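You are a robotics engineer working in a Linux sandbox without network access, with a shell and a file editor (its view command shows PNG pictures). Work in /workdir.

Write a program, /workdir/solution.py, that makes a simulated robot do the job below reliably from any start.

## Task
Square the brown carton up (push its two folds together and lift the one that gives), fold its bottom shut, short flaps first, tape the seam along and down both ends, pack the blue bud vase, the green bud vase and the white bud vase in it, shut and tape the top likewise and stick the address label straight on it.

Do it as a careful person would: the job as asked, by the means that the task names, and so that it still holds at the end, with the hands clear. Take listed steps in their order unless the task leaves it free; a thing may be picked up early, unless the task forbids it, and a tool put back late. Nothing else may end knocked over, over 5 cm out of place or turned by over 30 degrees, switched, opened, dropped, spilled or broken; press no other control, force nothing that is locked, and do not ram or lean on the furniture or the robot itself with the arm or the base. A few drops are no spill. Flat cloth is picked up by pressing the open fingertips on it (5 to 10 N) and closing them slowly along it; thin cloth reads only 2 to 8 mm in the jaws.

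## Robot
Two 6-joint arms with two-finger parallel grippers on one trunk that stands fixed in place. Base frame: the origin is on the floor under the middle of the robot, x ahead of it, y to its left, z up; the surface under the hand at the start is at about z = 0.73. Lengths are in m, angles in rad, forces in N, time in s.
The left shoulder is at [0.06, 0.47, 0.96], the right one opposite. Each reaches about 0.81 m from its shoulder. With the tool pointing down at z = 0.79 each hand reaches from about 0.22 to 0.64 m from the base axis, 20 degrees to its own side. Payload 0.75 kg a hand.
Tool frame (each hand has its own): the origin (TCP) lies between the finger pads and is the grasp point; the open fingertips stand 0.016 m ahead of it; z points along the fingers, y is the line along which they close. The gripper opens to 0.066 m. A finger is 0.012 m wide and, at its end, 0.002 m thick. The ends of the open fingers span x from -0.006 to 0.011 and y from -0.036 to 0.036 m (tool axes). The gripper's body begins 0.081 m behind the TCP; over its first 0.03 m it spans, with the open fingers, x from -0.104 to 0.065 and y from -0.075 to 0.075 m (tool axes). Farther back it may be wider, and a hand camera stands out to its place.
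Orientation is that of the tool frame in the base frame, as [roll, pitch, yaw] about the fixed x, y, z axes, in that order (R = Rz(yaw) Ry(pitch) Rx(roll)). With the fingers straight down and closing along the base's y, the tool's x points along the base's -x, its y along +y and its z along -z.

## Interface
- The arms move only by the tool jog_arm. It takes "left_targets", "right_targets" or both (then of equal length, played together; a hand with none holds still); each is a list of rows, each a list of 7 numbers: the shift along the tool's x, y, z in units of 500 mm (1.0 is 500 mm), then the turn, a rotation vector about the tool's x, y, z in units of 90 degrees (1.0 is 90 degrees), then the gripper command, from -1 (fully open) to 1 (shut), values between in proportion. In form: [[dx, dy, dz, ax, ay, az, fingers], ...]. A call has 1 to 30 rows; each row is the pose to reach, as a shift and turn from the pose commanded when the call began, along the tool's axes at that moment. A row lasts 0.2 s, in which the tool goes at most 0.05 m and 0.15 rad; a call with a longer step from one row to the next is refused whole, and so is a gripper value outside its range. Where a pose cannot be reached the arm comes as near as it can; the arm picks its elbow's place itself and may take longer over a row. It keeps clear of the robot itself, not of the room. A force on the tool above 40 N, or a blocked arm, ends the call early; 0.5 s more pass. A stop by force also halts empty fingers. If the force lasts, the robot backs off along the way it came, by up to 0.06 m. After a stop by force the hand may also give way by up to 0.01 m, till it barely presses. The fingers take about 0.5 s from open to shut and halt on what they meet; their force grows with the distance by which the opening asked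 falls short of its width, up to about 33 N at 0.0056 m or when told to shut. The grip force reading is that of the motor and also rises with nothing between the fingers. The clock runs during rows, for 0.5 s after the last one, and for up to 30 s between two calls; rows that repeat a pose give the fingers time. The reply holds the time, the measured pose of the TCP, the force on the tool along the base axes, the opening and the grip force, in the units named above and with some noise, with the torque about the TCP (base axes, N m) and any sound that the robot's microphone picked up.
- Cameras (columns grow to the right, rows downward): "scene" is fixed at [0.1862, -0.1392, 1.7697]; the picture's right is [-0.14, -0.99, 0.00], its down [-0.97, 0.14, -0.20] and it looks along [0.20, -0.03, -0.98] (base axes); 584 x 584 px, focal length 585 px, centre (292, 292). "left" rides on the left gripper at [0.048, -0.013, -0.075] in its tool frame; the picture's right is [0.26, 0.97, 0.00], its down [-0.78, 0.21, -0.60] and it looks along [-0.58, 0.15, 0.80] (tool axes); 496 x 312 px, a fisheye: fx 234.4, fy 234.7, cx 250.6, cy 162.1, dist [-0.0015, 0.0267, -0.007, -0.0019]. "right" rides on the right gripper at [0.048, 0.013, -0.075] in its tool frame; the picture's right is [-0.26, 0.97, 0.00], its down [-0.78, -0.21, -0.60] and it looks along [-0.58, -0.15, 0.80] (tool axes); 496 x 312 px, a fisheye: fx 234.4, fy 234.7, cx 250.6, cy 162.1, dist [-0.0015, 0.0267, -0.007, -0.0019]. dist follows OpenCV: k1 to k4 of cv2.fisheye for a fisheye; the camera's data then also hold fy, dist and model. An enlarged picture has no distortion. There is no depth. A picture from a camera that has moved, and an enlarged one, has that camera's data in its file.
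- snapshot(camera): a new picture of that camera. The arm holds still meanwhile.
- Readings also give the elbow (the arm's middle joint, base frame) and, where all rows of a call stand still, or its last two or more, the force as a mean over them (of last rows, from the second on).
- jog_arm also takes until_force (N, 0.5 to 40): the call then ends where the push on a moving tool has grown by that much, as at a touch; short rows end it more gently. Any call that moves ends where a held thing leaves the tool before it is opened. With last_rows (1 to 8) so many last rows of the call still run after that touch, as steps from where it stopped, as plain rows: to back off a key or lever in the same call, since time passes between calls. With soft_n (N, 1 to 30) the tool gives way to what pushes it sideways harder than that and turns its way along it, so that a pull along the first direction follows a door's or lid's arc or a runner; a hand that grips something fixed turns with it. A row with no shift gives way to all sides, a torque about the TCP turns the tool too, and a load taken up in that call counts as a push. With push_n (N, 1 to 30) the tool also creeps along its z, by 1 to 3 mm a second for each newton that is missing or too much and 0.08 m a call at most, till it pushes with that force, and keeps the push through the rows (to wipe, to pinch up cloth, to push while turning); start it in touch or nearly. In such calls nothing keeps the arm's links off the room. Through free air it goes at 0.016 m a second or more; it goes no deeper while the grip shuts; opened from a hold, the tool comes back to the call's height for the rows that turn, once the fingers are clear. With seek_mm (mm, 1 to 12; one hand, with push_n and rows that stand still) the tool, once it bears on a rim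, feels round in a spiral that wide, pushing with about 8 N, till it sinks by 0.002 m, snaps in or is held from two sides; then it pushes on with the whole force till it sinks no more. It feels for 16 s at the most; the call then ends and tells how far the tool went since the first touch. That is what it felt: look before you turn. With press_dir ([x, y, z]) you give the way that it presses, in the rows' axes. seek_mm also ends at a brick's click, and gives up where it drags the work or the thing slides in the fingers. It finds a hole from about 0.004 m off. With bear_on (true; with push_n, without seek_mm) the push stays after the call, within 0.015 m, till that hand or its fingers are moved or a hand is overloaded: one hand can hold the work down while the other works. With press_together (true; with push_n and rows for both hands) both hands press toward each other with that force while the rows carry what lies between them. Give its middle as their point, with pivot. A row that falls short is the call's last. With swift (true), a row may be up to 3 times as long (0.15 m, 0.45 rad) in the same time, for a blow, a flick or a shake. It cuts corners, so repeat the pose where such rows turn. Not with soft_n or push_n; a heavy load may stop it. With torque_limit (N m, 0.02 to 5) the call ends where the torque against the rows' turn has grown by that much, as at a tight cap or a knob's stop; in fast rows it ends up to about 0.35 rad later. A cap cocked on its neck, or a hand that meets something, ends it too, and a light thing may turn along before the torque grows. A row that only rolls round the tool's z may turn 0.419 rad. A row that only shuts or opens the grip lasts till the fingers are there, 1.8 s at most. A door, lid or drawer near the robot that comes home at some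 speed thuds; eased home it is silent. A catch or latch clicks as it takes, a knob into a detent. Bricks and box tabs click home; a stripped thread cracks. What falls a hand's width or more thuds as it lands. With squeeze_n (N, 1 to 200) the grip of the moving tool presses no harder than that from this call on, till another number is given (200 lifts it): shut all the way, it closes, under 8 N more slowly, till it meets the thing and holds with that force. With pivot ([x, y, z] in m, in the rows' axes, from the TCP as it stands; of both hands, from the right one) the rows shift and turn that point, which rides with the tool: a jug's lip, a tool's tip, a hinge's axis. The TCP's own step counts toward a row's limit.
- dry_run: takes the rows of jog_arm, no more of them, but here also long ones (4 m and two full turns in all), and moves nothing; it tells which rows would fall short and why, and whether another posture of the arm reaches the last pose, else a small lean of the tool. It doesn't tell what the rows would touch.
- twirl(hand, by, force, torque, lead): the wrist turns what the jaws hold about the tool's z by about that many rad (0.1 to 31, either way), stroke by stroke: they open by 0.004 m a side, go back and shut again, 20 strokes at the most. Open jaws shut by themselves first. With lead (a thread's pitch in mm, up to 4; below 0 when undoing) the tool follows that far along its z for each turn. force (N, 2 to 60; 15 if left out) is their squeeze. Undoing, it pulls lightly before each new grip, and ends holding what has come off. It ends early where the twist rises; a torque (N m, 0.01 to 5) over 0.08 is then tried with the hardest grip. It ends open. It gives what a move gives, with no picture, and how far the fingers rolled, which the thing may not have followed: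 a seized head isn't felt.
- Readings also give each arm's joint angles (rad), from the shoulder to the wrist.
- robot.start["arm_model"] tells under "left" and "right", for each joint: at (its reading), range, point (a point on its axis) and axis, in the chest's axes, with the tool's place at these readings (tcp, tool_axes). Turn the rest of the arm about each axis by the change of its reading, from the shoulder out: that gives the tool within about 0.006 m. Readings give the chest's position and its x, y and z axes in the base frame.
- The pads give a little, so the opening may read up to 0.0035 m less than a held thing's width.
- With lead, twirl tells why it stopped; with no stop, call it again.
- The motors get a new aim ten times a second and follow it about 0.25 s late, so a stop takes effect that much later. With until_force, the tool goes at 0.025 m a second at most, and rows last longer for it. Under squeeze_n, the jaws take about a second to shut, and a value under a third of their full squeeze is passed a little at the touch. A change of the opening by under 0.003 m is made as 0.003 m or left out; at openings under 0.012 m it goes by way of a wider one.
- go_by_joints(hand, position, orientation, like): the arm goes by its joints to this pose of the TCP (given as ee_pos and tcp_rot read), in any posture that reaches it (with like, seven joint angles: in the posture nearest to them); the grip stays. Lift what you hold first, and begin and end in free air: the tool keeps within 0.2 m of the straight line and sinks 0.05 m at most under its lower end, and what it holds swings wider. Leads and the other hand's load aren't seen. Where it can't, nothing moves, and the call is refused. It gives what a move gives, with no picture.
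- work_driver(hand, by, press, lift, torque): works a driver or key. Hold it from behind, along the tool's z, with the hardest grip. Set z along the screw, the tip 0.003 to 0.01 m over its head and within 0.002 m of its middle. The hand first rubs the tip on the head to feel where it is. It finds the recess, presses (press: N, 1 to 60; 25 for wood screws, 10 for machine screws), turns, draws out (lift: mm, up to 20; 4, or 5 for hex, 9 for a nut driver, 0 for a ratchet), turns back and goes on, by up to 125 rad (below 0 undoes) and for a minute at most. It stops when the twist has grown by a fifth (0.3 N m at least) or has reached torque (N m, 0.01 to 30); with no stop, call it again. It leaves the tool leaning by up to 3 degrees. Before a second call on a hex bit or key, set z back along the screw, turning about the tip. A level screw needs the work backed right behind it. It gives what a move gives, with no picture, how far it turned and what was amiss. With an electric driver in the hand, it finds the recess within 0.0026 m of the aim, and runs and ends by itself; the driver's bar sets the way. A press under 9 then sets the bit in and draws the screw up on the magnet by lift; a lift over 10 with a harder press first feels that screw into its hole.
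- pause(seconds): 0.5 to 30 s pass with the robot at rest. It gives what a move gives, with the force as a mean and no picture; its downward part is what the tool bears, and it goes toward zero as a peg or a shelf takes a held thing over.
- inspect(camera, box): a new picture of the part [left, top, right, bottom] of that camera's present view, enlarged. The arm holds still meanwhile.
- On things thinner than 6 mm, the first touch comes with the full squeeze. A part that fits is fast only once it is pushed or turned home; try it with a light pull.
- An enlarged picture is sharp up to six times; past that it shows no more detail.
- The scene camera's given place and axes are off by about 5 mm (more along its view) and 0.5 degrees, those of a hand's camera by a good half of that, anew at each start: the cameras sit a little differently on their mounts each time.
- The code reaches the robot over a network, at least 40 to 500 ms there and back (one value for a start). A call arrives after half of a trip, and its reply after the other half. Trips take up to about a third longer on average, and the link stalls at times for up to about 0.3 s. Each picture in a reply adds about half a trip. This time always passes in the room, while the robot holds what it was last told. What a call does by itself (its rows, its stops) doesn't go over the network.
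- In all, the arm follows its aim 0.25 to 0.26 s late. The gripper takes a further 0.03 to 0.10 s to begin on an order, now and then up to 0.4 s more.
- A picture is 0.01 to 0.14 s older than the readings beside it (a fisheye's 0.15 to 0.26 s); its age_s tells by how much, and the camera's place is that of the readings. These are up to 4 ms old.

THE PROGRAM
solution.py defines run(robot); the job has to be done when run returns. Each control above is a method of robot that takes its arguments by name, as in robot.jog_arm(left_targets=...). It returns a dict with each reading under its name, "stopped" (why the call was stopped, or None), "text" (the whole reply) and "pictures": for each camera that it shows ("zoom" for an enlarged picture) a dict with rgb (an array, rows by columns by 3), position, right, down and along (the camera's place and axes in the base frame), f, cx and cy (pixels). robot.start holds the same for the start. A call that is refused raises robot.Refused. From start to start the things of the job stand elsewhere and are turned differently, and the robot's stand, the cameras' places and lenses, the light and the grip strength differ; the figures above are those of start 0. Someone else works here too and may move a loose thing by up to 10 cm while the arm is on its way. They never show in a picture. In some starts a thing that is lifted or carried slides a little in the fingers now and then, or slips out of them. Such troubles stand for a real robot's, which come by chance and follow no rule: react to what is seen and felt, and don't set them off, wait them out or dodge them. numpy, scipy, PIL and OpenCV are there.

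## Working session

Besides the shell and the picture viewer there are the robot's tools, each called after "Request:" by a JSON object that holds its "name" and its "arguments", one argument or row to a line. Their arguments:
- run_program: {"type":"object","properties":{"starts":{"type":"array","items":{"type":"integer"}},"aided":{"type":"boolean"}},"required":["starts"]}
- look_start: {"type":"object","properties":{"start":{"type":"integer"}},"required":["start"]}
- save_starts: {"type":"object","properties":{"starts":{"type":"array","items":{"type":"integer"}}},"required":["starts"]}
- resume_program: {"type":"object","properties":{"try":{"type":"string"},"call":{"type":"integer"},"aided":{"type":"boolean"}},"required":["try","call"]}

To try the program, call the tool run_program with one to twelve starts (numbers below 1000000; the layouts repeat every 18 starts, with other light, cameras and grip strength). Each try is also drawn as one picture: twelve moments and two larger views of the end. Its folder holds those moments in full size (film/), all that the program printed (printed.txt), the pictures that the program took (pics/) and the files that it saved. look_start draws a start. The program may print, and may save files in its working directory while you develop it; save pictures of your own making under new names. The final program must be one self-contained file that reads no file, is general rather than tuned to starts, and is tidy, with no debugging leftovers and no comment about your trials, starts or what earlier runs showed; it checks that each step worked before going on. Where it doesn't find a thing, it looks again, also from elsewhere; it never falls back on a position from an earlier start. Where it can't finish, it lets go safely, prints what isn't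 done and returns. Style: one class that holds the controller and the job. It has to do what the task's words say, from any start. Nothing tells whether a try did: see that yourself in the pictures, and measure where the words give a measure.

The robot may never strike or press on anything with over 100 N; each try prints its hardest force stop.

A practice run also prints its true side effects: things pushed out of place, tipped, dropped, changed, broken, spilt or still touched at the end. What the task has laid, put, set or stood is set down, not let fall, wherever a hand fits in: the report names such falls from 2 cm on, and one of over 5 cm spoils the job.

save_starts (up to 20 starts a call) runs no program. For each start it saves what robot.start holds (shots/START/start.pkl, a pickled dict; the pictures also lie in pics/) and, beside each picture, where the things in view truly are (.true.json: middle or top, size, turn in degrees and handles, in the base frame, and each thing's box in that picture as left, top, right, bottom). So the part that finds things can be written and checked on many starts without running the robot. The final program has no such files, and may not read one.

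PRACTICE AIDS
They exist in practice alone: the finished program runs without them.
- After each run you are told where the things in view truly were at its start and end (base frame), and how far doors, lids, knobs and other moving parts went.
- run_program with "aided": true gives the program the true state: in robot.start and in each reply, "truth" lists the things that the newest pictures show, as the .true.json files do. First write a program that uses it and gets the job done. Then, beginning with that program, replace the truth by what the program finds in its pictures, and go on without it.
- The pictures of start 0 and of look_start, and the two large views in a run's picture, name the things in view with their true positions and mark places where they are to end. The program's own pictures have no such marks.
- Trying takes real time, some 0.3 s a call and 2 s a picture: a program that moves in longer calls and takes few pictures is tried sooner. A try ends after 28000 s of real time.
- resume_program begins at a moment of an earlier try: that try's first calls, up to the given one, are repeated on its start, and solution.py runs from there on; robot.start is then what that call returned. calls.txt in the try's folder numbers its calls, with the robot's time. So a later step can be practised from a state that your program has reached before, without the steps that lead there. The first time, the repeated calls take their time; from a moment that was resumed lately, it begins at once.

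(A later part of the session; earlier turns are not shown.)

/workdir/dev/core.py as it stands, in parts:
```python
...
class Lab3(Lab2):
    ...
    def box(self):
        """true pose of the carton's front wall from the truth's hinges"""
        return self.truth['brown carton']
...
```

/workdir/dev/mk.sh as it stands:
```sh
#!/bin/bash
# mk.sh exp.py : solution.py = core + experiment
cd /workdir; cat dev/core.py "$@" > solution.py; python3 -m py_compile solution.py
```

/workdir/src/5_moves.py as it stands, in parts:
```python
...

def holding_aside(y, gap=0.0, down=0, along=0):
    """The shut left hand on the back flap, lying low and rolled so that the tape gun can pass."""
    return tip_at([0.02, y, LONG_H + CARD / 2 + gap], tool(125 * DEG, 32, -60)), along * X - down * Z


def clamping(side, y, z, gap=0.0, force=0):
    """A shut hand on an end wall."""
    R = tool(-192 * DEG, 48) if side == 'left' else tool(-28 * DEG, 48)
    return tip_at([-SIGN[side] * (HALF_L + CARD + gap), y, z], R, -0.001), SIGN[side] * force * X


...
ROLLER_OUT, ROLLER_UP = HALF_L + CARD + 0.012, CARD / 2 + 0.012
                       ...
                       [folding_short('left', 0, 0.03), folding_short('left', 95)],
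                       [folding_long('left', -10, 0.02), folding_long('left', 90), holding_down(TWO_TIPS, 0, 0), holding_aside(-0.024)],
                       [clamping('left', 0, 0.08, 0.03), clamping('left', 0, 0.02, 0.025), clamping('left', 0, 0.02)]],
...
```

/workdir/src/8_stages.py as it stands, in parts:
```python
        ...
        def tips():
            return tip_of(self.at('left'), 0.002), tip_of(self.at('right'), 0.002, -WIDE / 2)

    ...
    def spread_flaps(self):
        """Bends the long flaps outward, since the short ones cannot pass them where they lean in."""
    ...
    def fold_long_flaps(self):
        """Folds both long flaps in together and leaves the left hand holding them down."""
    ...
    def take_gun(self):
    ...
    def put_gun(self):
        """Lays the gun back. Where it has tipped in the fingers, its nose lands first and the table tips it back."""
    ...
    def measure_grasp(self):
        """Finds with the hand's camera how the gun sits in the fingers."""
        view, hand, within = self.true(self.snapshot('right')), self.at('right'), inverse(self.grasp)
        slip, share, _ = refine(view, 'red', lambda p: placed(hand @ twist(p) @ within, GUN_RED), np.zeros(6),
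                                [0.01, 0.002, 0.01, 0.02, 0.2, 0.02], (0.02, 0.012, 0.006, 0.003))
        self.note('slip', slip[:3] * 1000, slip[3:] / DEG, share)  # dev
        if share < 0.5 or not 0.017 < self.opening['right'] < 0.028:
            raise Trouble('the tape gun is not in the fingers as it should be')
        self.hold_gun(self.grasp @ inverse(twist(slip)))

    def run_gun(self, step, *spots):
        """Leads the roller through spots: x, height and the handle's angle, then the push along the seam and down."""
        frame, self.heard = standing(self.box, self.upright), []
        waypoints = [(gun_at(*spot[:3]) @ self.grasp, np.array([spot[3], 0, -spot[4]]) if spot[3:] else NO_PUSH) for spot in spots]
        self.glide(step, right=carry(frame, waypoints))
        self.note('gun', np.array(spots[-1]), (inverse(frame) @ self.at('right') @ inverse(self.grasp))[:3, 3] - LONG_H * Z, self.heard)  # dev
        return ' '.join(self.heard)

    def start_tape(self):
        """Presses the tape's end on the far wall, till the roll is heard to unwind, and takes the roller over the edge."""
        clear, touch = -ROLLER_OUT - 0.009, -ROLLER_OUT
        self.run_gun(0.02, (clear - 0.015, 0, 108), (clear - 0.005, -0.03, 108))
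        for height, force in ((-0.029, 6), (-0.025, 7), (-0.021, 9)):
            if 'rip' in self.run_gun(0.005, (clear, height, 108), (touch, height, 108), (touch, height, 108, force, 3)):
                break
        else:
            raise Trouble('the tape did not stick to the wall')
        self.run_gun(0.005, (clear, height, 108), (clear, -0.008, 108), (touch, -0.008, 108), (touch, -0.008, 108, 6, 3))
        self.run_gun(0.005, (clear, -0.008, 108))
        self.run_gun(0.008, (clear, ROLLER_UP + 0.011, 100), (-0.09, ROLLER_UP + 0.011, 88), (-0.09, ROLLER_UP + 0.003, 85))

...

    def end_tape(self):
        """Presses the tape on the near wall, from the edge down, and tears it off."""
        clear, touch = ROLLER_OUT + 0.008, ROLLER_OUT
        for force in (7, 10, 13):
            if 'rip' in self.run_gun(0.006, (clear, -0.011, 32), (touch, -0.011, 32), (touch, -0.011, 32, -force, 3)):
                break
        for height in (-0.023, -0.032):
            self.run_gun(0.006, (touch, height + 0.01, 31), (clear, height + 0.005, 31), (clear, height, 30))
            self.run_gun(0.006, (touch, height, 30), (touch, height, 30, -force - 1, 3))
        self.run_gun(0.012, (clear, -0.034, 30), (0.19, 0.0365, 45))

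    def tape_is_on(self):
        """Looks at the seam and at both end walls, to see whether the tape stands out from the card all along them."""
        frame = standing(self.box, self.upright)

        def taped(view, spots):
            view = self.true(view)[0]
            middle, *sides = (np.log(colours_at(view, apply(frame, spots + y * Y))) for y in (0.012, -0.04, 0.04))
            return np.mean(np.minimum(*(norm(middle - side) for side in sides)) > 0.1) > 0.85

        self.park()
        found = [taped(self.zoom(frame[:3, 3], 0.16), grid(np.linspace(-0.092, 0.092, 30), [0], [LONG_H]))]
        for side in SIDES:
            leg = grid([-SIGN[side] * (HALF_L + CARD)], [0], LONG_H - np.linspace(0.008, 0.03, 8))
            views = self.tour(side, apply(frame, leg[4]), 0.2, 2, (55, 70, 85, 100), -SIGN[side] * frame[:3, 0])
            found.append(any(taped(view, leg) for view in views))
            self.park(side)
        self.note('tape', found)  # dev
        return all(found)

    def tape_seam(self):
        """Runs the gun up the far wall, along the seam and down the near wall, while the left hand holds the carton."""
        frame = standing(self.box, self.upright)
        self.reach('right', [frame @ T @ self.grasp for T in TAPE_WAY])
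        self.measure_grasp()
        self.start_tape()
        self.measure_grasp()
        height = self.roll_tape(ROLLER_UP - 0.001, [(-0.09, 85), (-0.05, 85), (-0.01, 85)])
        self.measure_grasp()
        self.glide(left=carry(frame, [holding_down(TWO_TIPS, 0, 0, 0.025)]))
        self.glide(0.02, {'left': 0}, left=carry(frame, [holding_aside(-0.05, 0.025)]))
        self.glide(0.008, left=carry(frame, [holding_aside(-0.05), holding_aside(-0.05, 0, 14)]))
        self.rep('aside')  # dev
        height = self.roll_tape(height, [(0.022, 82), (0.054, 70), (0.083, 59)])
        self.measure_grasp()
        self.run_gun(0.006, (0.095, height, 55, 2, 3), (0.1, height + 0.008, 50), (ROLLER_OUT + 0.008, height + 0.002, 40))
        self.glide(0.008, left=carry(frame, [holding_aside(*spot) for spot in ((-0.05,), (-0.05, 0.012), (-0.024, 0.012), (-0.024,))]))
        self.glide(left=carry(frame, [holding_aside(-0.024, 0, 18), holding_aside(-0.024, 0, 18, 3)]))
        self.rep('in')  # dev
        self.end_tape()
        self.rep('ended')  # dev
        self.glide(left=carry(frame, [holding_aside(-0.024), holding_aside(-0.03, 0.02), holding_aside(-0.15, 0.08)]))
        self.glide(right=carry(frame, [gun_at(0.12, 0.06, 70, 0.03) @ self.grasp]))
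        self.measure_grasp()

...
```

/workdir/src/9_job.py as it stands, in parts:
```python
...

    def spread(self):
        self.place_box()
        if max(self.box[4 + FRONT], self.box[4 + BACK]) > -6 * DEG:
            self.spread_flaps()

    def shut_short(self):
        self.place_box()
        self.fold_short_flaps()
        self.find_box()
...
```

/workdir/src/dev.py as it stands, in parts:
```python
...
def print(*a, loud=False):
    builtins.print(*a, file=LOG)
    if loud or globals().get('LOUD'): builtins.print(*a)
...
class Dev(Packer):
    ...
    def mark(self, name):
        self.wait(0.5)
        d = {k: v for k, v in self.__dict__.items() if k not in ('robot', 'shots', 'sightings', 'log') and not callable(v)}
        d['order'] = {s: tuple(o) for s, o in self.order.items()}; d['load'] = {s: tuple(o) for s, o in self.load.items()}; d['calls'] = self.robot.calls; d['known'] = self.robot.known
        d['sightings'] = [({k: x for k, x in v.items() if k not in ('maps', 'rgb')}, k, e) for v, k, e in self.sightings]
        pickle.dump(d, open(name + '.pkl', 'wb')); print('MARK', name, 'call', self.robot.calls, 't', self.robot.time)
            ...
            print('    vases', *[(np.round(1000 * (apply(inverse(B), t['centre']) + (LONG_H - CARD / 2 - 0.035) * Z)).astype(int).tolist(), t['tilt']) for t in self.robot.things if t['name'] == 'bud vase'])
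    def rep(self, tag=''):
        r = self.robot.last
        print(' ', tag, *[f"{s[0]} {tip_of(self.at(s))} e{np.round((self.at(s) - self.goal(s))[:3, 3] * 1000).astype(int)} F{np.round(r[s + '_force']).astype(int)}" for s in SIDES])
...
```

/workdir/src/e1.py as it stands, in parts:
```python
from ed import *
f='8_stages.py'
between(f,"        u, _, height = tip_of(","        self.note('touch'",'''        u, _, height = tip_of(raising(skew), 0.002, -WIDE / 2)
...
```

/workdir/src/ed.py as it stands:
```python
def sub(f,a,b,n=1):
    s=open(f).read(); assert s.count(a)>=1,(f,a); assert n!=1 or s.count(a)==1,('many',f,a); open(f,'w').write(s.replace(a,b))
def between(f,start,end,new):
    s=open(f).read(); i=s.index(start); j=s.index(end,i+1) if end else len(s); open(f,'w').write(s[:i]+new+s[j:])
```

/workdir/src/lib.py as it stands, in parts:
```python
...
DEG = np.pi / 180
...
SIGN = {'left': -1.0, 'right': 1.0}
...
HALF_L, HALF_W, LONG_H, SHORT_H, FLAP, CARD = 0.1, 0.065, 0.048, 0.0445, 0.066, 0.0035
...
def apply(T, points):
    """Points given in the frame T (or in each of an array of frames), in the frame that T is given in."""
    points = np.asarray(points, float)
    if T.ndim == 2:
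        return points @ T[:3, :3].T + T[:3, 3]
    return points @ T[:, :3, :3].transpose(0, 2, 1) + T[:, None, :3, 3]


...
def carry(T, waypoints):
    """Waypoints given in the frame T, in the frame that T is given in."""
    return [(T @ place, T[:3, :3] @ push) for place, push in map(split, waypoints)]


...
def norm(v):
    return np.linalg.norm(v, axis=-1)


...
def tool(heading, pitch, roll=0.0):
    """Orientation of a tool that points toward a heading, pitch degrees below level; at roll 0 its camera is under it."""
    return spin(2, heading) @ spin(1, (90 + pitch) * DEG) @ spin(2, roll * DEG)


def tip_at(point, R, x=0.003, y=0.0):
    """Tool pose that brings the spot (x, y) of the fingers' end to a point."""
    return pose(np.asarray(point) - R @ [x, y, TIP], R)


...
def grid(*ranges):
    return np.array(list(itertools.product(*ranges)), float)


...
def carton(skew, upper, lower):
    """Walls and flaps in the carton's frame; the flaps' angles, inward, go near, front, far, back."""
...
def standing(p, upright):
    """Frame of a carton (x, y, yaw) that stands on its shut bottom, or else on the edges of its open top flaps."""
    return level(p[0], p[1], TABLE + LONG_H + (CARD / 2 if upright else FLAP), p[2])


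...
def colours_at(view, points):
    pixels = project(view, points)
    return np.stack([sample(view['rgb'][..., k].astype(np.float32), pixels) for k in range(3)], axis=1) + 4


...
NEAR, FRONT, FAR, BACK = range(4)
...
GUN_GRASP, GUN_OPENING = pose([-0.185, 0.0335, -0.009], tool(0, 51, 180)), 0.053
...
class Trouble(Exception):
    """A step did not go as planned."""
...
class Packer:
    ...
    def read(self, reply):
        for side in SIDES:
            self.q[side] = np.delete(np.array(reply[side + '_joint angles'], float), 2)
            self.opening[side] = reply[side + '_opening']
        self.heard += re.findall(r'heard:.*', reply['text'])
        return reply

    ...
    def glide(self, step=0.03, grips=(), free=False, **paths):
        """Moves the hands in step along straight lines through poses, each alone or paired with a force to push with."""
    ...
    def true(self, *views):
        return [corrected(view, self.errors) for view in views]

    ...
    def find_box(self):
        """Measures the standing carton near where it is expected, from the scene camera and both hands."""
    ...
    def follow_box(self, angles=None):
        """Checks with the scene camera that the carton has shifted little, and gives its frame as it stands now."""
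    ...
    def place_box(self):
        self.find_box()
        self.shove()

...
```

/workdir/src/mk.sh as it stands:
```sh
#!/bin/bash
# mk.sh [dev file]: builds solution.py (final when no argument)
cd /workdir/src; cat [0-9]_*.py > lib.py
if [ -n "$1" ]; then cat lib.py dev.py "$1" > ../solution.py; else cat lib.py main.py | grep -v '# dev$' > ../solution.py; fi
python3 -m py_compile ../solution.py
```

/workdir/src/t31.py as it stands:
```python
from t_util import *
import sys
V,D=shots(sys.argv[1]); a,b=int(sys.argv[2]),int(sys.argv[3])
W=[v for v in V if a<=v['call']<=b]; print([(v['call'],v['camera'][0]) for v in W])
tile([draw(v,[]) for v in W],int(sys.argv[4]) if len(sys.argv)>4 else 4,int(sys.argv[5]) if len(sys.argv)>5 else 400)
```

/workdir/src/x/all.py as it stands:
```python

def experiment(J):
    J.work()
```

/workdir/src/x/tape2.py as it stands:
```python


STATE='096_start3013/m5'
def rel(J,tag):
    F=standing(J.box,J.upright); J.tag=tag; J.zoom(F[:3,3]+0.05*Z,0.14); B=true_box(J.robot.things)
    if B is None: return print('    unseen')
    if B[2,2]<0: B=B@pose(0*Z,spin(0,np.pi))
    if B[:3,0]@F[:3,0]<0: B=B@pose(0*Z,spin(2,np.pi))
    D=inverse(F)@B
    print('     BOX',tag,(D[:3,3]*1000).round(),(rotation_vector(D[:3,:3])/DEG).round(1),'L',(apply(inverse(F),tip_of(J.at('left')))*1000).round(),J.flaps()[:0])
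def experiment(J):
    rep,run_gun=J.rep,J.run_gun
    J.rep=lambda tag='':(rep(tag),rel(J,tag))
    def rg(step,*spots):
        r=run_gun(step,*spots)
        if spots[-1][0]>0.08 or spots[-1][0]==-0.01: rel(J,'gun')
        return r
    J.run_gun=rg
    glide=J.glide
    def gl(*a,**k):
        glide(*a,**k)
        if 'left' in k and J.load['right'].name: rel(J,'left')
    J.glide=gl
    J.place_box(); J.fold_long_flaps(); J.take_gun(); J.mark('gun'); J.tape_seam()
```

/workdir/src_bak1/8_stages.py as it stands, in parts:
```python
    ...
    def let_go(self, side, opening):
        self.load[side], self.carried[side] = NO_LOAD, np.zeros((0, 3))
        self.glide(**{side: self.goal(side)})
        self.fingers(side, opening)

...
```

```bash
cd /workdir/src
python3 - <<'E'
from ed import *
between('5_moves.py','def holding_aside','def clamping','''def holding_aside(y, gap=0.0, down=0, along=0):
    """The left hand with both fingertips on the back flap, lying low so that the tape gun can pass."""
    return tip_at([0.03, y, LONG_H + CARD / 2 + gap], tool(120 * DEG, 30), 0.007), along * X - down * Z


''')
sub('5_moves.py','holding_aside(-0.024)],','holding_aside(-0.028)],')
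between('8_stages.py','    def end_tape','    def tape_is_on','''    def end_tape(self):
        """Presses the tape on the near wall, from the edge down, and tears it off."""
        clear, touch = ROLLER_OUT + 0.008, ROLLER_OUT
        for spot in ((-0.01, 32), (-0.021, 31), (-0.032, 30)):
            self.run_gun(0.006, (clear, *spot), (touch, *spot), (touch, *spot, -8, 4))
            self.run_gun(0.006, (touch, *spot), (clear, *spot))
        self.run_gun(0.012, (0.19, 0.0365, 45))

''')
sub('8_stages.py',"""        self.glide(0.02, {'left': 0}, left=carry(frame, [holding_aside(-0.05, 0.025)]))
        self.glide(0.008, left=carry(frame, [holding_aside(-0.05), holding_aside(-0.05, 0, 14)]))
""","""        self.glide(0.02, {'left': 0.016}, left=carry(frame, [holding_aside(-0.053, 0.025)]))
        self.glide(0.008, left=carry(frame, [holding_aside(-0.053), holding_aside(-0.053, 0, 12)]))
""")
sub('8_stages.py',"((-0.05,), (-0.05, 0.012), (-0.024, 0.012), (-0.024,))","((-0.053,), (-0.053, 0.015), (-0.028, 0.015), (-0.028,))")
sub('8_stages.py',"holding_aside(-0.024, 0, 18), holding_aside(-0.024, 0, 18, 3)","holding_aside(-0.028, 0, 14), holding_aside(-0.028, 0, 14, 2)")
sub('8_stages.py',"[holding_aside(-0.024), holding_aside(-0.03, 0.02), holding_aside(-0.15, 0.08)]","[holding_aside(-0.028), holding_aside(-0.03, 0.02), holding_aside(-0.15, 0.08)]")
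sub('8_stages.py',"""            found.append(any(taped(view, leg) for view in views))
""","""            views = self.legs(views, frame, side)  # dev
            found.append(any(taped(view, leg) for view in views))
""")
sub('dev.py',"    def rep(self, tag=''):","""    def legs(self, views, frame, side):
        for view in views:
            v = self.true(view)[0]; d = np.arange(0.004, 0.06, 0.002); spots = grid([-SIGN[side] * (HALF_L + CARD)], [0], LONG_H - d)
            middle, *sides = (np.log(colours_at(v, apply(frame, spots + y * Y))) for y in (0.012, -0.04, 0.04))
            print('    leg', side, ''.join('#' if c > 0.1 else '.' for c in np.minimum(*(norm(middle - s) for s in sides))), '(4mm + 2mm each)')
            yield view
    def rep(self, tag=''):""")
s=open('x/tape2.py').read().replace("096_start3013/m5","098_start3013/gun").replace("J.place_box(); J.fold_long_flaps(); J.take_gun(); J.mark('gun'); J.tape_seam()","J.tape_seam(); J.put_gun(); J.tape_is_on(); rel(J,'end')")
open('x/tape2.py','w').write(s)
E
./mk.sh x/tape2.py
```

```text
(no output)
```

Request:
{"name": "resume_program", "arguments": {
  "try": "098_start3013",
  "call": 339,
  "aided": true
}}

```text
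start 3013: the program ran to its end; ended at 657 s after 92 calls; force stops 0; side effects: none; picture: runs/099_start3013/film.png
truly, at the start (base frame, m): brown carton middle [0.394, -0.246, 0.732], turned -107.0 degrees; bud vase middle [0.431, -0.011, 0.777], turned -81.0 degrees; brown carton inside top [0.354, -0.233, 0.798], turned -107.0 degrees; bud vase middle [0.408, 0.083, 0.777], turned -81.0 degrees; bud vase middle [0.339, 0.018, 0.777], turned -81.0 degrees; address label middle [0.542, -0.048, 0.805], turned -86.0 degrees; vase board middle [0.381, 0.03, 0.736], turned 99.0 degrees; brown carton left bottom flap middle [0.331, -0.189, 0.738], turned to 0.0 degrees (shut 90.0, open 0.0); brown carton left wall middle [0.405, -0.212, 0.738], turned to 2.0 degrees (shut 90.0, open 0.0); brown carton front bottom flap middle [0.317, -0.221, 0.732], turned to 0.0 degrees (shut 90.0, open 0.0); brown carton left top flap middle [0.479, -0.236, 0.738], turned to 0.0 degrees (shut 90.0, open 0.0); brown carton front top flap middle [0.472, -0.27, 0.732], turned to 0.0 degrees (shut 90.0, open 0.0); brown carton back wall middle [0.355, -0.37, 0.74], turned to 178.0 degrees (shut 90.0, open 0.0); brown carton back bottom flap middle [0.278, -0.345, 0.74], turned to 0.0 degrees (shut 90.0, open 0.0); brown carton back top flap middle [0.433, -0.394, 0.74], turned to 0.0 degrees (shut 90.0, open 0.0); brown carton right bottom flap middle [0.271, -0.38, 0.734], turned to -0.0 degrees (shut 90.0, open 0.0)
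truly, at the end (base frame, m): brown carton middle [0.352, -0.263, 0.844], turned -35.0 degrees; bud vase middle [0.431, -0.011, 0.777], turned -81.0 degrees; brown carton inside top [0.39, -0.208, 0.886], turned -35.0 degrees; bud vase middle [0.408, 0.083, 0.777], turned -81.0 degrees; bud vase middle [0.339, 0.018, 0.777], turned -81.0 degrees; address label middle [0.542, -0.048, 0.805], turned -86.0 degrees; brown carton left bottom flap middle [0.335, -0.171, 0.888], turned to 90.5 degrees (shut 90.0, open 0.0); brown carton front bottom flap middle [0.371, -0.235, 0.892], turned to 90.3 degrees (shut 90.0, open 0.0); brown carton left wall middle [0.308, -0.151, 0.844], turned to 87.9 degrees (shut 90.0, open 0.0); brown carton back bottom flap middle [0.413, -0.183, 0.892], turned to 90.4 degrees (shut 90.0, open 0.0); brown carton left top flap middle [0.309, -0.151, 0.767], turned to 1.1 degrees (shut 90.0, open 0.0); brown carton right bottom flap middle [0.449, -0.247, 0.888], turned to 91.1 degrees (shut 90.0, open 0.0); brown carton front top flap middle [0.352, -0.262, 0.763], turned to 1.3 degrees (shut 90.0, open 0.0); brown carton back wall middle [0.432, -0.156, 0.844], turned to 92.1 degrees (shut 90.0, open 0.0); brown carton right wall middle [0.476, -0.267, 0.844], turned to 87.9 degrees (shut 90.0, open 0.0); brown carton back top flap middle [0.432, -0.155, 0.763], turned to -0.1 degrees (shut 90.0, open 0.0)
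truly, parts that move: brown carton left bottom flap turns from 90 (shut) to 0 (open) degrees: 0 at the start, 0 to 90.7 on the way, 90.5 at the end; brown carton left wall turns from 90 (shut) to 0 (open) degrees: 2 at the start, 2 to 88.9 on the way, 87.9 at the end; brown carton front bottom flap turns from 90 (shut) to 0 (open) degrees: 0 at the start, -10.7 to 90.4 on the way, 90.3 at the end; brown carton left top flap turns from 90 (shut) to 0 (open) degrees: 0 at the start, 0 to 1.3 on the way, 1.1 at the end; brown carton front top flap turns from 90 (shut) to 0 (open) degrees: 0 at the start, 0 to 2.2 on the way, 1.3 at the end; brown carton back wall turns from 90 (shut) to 0 (open) degrees: 178 at the start, 91.1 to 178 on the way, 92.1 at the end; brown carton back bottom flap turns from 90 (shut) to 0 (open) degrees: 0 at the start, -10.1 to 90.4 on the way, 90.4 at the end; brown carton back top flap turns from 90 (shut) to 0 (open) degrees: 0 at the start, -0.7 to 0.5 on the way, -0.1 at the end
end 656.6 calls 431 real 98 step 5
```

```bash
cd /workdir && tail -52 runs/099_start3013/log.txt | cut -c1-150; cd src; python3 t31.py 099_start3013 412 440 3 520
```

```text
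     BOX gun [ 3. -7. -0.] [ 0.  -0.1 -1.5] L [45.  2. 53.] 
   gun [-0.01   0.015 85.     2.     3.   ] [-0.007  0.001  0.014] []
     BOX gun [ 3. -7. -0.] [ 0.  -0.1 -1.5] L [45.  2. 53.] 
   slip [ 0.285 -0.044  0.381] [-0.089  0.102  0.112] 0.8809523809523809
     BOX left [ 3. -7. -0.] [ 0.1 -0.1 -1.4] L [39.  3. 77.] 
     BOX left [ 3. -7. -0.] [ 0.1  0.  -1.5] L [ 29. -52.  77.] 
     BOX left [ 3. -7. -0.] [ 0.1  0.  -1.5] L [ 29. -52.  53.] 
  aside l [ 0.395 -0.157  0.897] e[0 1 0] F[  6 -10  18] r [ 0.42  -0.212  1.083] e[-3  2  0] F[ 4  1 -5]
     BOX aside [ 3. -7. -0.] [ 0.1  0.  -1.5] L [ 29. -52.  53.] 
   gun [ 0.022  0.015 82.     0.     6.   ] [0.024 0.001 0.014] []
   gun [ 0.022  0.015 82.     2.     3.   ] [ 0.025 -0.001  0.015] []
   gun [ 0.022  0.015 82.    -0.281  8.   ] [0.024 0.    0.013] ['heard: rip']
   gun [ 0.022  0.014 82.     2.     3.   ] [ 0.025 -0.001  0.014] []
   gun [ 0.054  0.014 70.     0.     6.   ] [0.054 0.    0.014] ['heard: rip']
   gun [ 0.054  0.015 70.     2.     3.   ] [0.055 0.001 0.014] []
   gun [ 0.083  0.015 59.     0.     6.   ] [ 0.081 -0.001  0.014] ['heard: rip']
     BOX gun [ 2. -7. -0.] [ 0.1  0.  -1.6] L [ 29. -54.  54.] 
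   gun [ 0.083  0.014 59.     2.     3.   ] [ 0.08  -0.001  0.014] []
     BOX gun [ 3. -7. -0.] [ 0.   0.  -1.5] L [ 29. -54.  54.] 
   slip [ 0.712 -0.182  0.641] [-0.02  -0.487 -0.034] 0.9761904761904762
   gun [ 0.123  0.016 40.   ] [ 0.122 -0.001  0.017] []
     BOX gun [ 2. -7. -0.] [ 0.   0.  -1.4] L [ 29. -54.  55.] 
     BOX left [ 2. -7. -0.] [ 0.1  0.  -1.5] L [ 31. -23.  55.] 
     BOX left [ 2. -7. -0.] [ 0.1  0.1 -1.5] L [ 33. -21.  54.] 
  in l [ 0.374 -0.18   0.898] e[-6 -2  1] F[ 6 -9 20] r [ 0.204 -0.066  1.046] e[0 1 1] F[ 2 -8 -5]
     BOX in [ 2. -7. -0.] [ 0.1  0.1 -1.5] L [ 33. -21.  54.] 
   gun [ 0.116 -0.01  32.    -8.     4.   ] [ 0.111  0.002 -0.012] ['heard: rip']
     BOX gun [ 2. -7. -0.] [ 0.1  0.  -1.5] L [ 34. -21.  54.] 
   gun [ 0.123 -0.01  32.   ] [ 0.12   0.001 -0.01 ] []
     BOX gun [ 2. -7. -0.] [ 0.1  0.1 -1.5] L [ 34. -21.  55.] 
   gun [ 0.116 -0.021 31.    -8.     4.   ] [ 0.11   0.004 -0.023] ['heard: rip']
     BOX gun [ 2. -7. -0.] [ 0.1  0.  -1.5] L [ 34. -21.  55.] 
   gun [ 0.123 -0.021 31.   ] [ 0.12   0.002 -0.021] []
     BOX gun [ 2. -7. -0.] [ 0.1  0.  -1.5] L [ 34. -21.  55.] 
   gun [ 0.116 -0.032 30.    -8.     4.   ] [ 0.11   0.003 -0.033] ['heard: rip']
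     BOX gun [ 2. -7. -0.] [ 0.1  0.  -1.5] L [ 34. -20.  55.] 
   gun [ 0.123 -0.032 30.   ] [ 0.121  0.002 -0.033] []
     BOX gun [ 2. -7. -0.] [ 0.1  0.  -1.5] L [ 34. -20.  55.] 
   >> 399 ['heard: snap']
   gun [ 0.19   0.036 45.   ] [0.188 0.001 0.037] ['heard: snap']
     BOX gun [ 2. -7. -0.] [ 0.1  0.  -1.5] L [ 34. -20.  55.] 
  ended l [ 0.373 -0.18   0.899] e[-8 -2  2] F[ 0  0 19] r [ 0.158 -0.038  1.073] e[-1 -1 -1] F[  1   1 -12]
     BOX ended [ 2. -7. -0.] [ 0.1  0.  -1.5] L [ 34. -20.  55.] 
     BOX left [ 2. -7. -0.] [-0.   0.2 -1.6] L [  28. -148.  132.] 
   slip [0.682 0.103 0.509] [-0.092 -2.486  0.209] 0.775
  laid l [ 0.448 -0.076  0.981] e[0 1 4] F[ 6 -6 -2] r [ 0.401 -0.662  0.743] e[ 3 -1  5] F[-7  4 12]
     BOX laid [ 2. -7. -0.] [-0.   0.2 -1.6] L [  30. -149.  137.] 
    leg left ############################ (4mm + 2mm each)
    leg right ###############............. (4mm + 2mm each)
   tape [np.True_, True, True]
     BOX end [ 2. -7. -0.] [ 0.1 -0.  -1.6] L [ 437. -258.  140.] 
end 656.6 calls 431 real 98 step 5
[(413, 's'), (419, 's'), (423, 'l'), (429, 'r'), (431, 's')]
```

View /workdir/view/a.png

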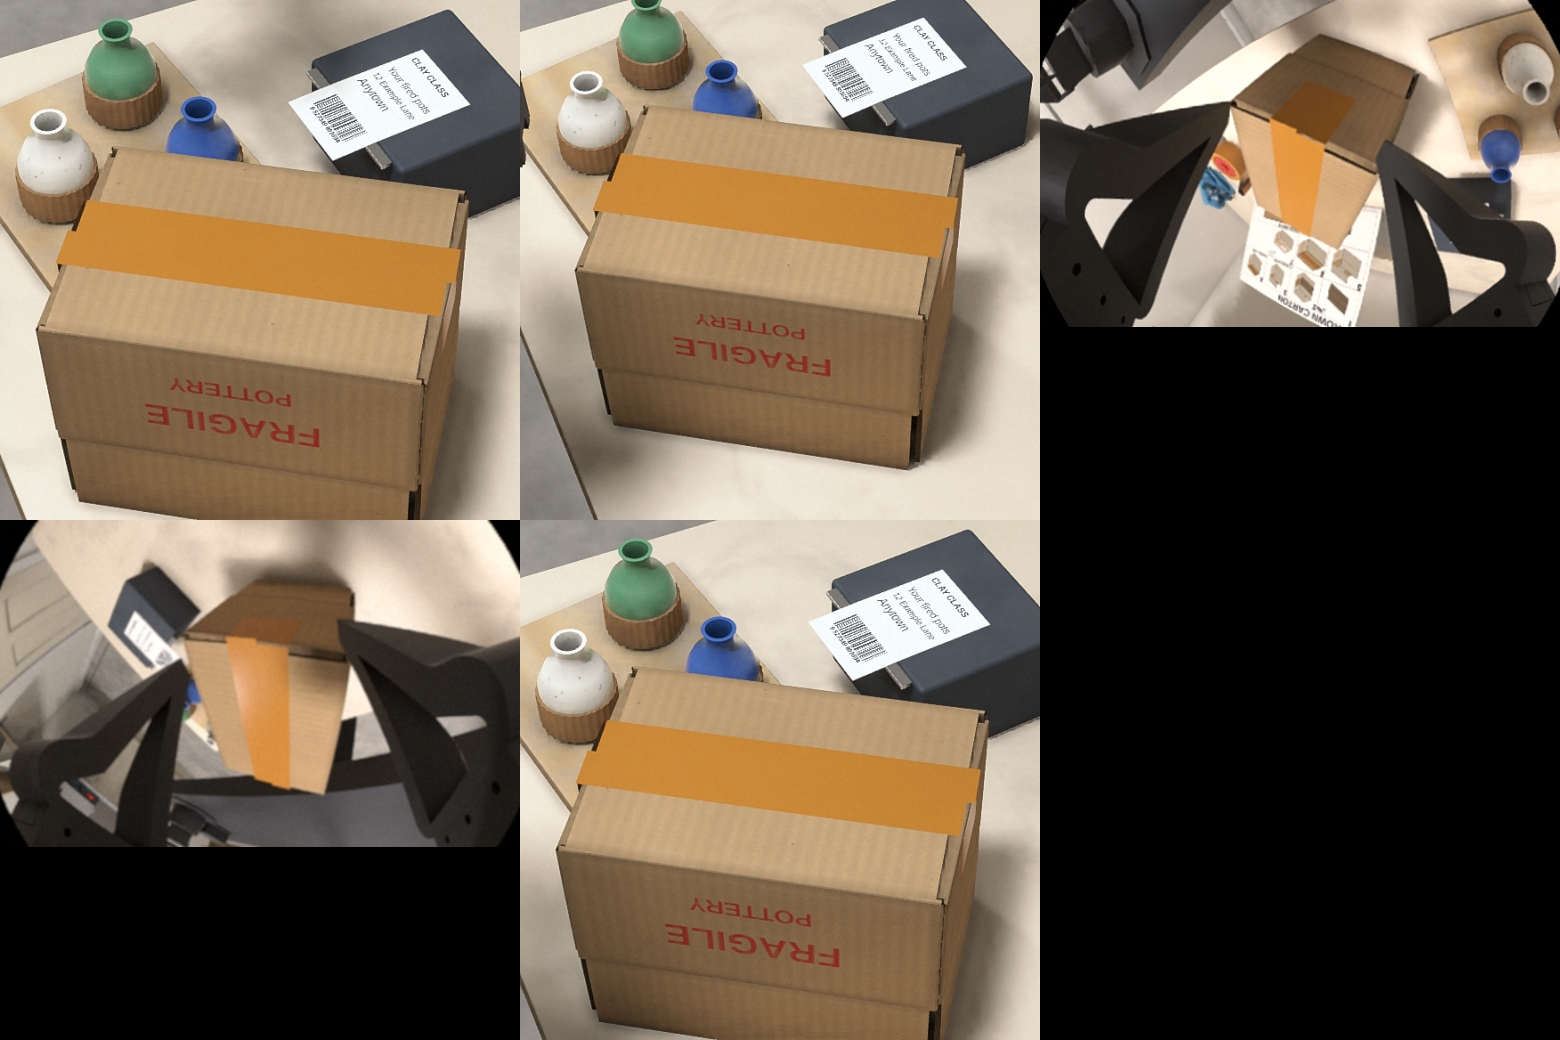

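```bash
cd /workdir/src
python3 - <<'E'
from ed import *
sub('8_stages.py',"""            self.run_gun(0.006, (clear, *spot), (touch, *spot), (touch, *spot, -8, 4))
            self.run_gun(0.006, (touch, *spot), (clear, *spot))
""","""            for force in (8, 10, 12):
                pressed = (touch, *spot, -force, force / 2)
                if 'rip' in self.run_gun(0.006, (clear, *spot), (touch, *spot), pressed, pressed, pressed, (touch, *spot), (clear, *spot)):
                    break
""")
sub('8_stages.py',"((-0.029, 6), (-0.025, 7), (-0.021, 9))","((-0.033, 6), (-0.031, 7), (-0.028, 8), (-0.025, 10))")
sub('8_stages.py',"""while the left hand holds the carton.\"\"\"
        frame = standing(self.box, self.upright)
""","""while the left hand holds the carton.\"\"\"
        frame = self.follow_box()
""")
sub('8_stages.py',"""        if share < 0.5 or not 0.017 < self.opening['right'] < 0.028:
""","""        if self.opening['right'] < 0.008:
            self.let_go('right', GUN_OPENING)
            raise Trouble('the tape gun has slipped out of the fingers')
        if share < 0.5 or not 0.017 < self.opening['right'] < 0.028:
""")
sub('9_job.py',"""    def spread(self):
        self.place_box()
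        if max(self.box[4 + FRONT], self.box[4 + BACK]) > -6 * DEG:
            self.spread_flaps()

    def shut_short(self):
        self.place_box()
""","""    def spread(self, lean=-6):
        self.place_box()
        if max(self.box[4 + FRONT], self.box[4 + BACK]) > lean * DEG:
            self.spread_flaps()
            self.find_box()

    def shut_short(self):
        self.spread(-1)
""")
E
./mk.sh x/all.py
```

```text
(no output)
```

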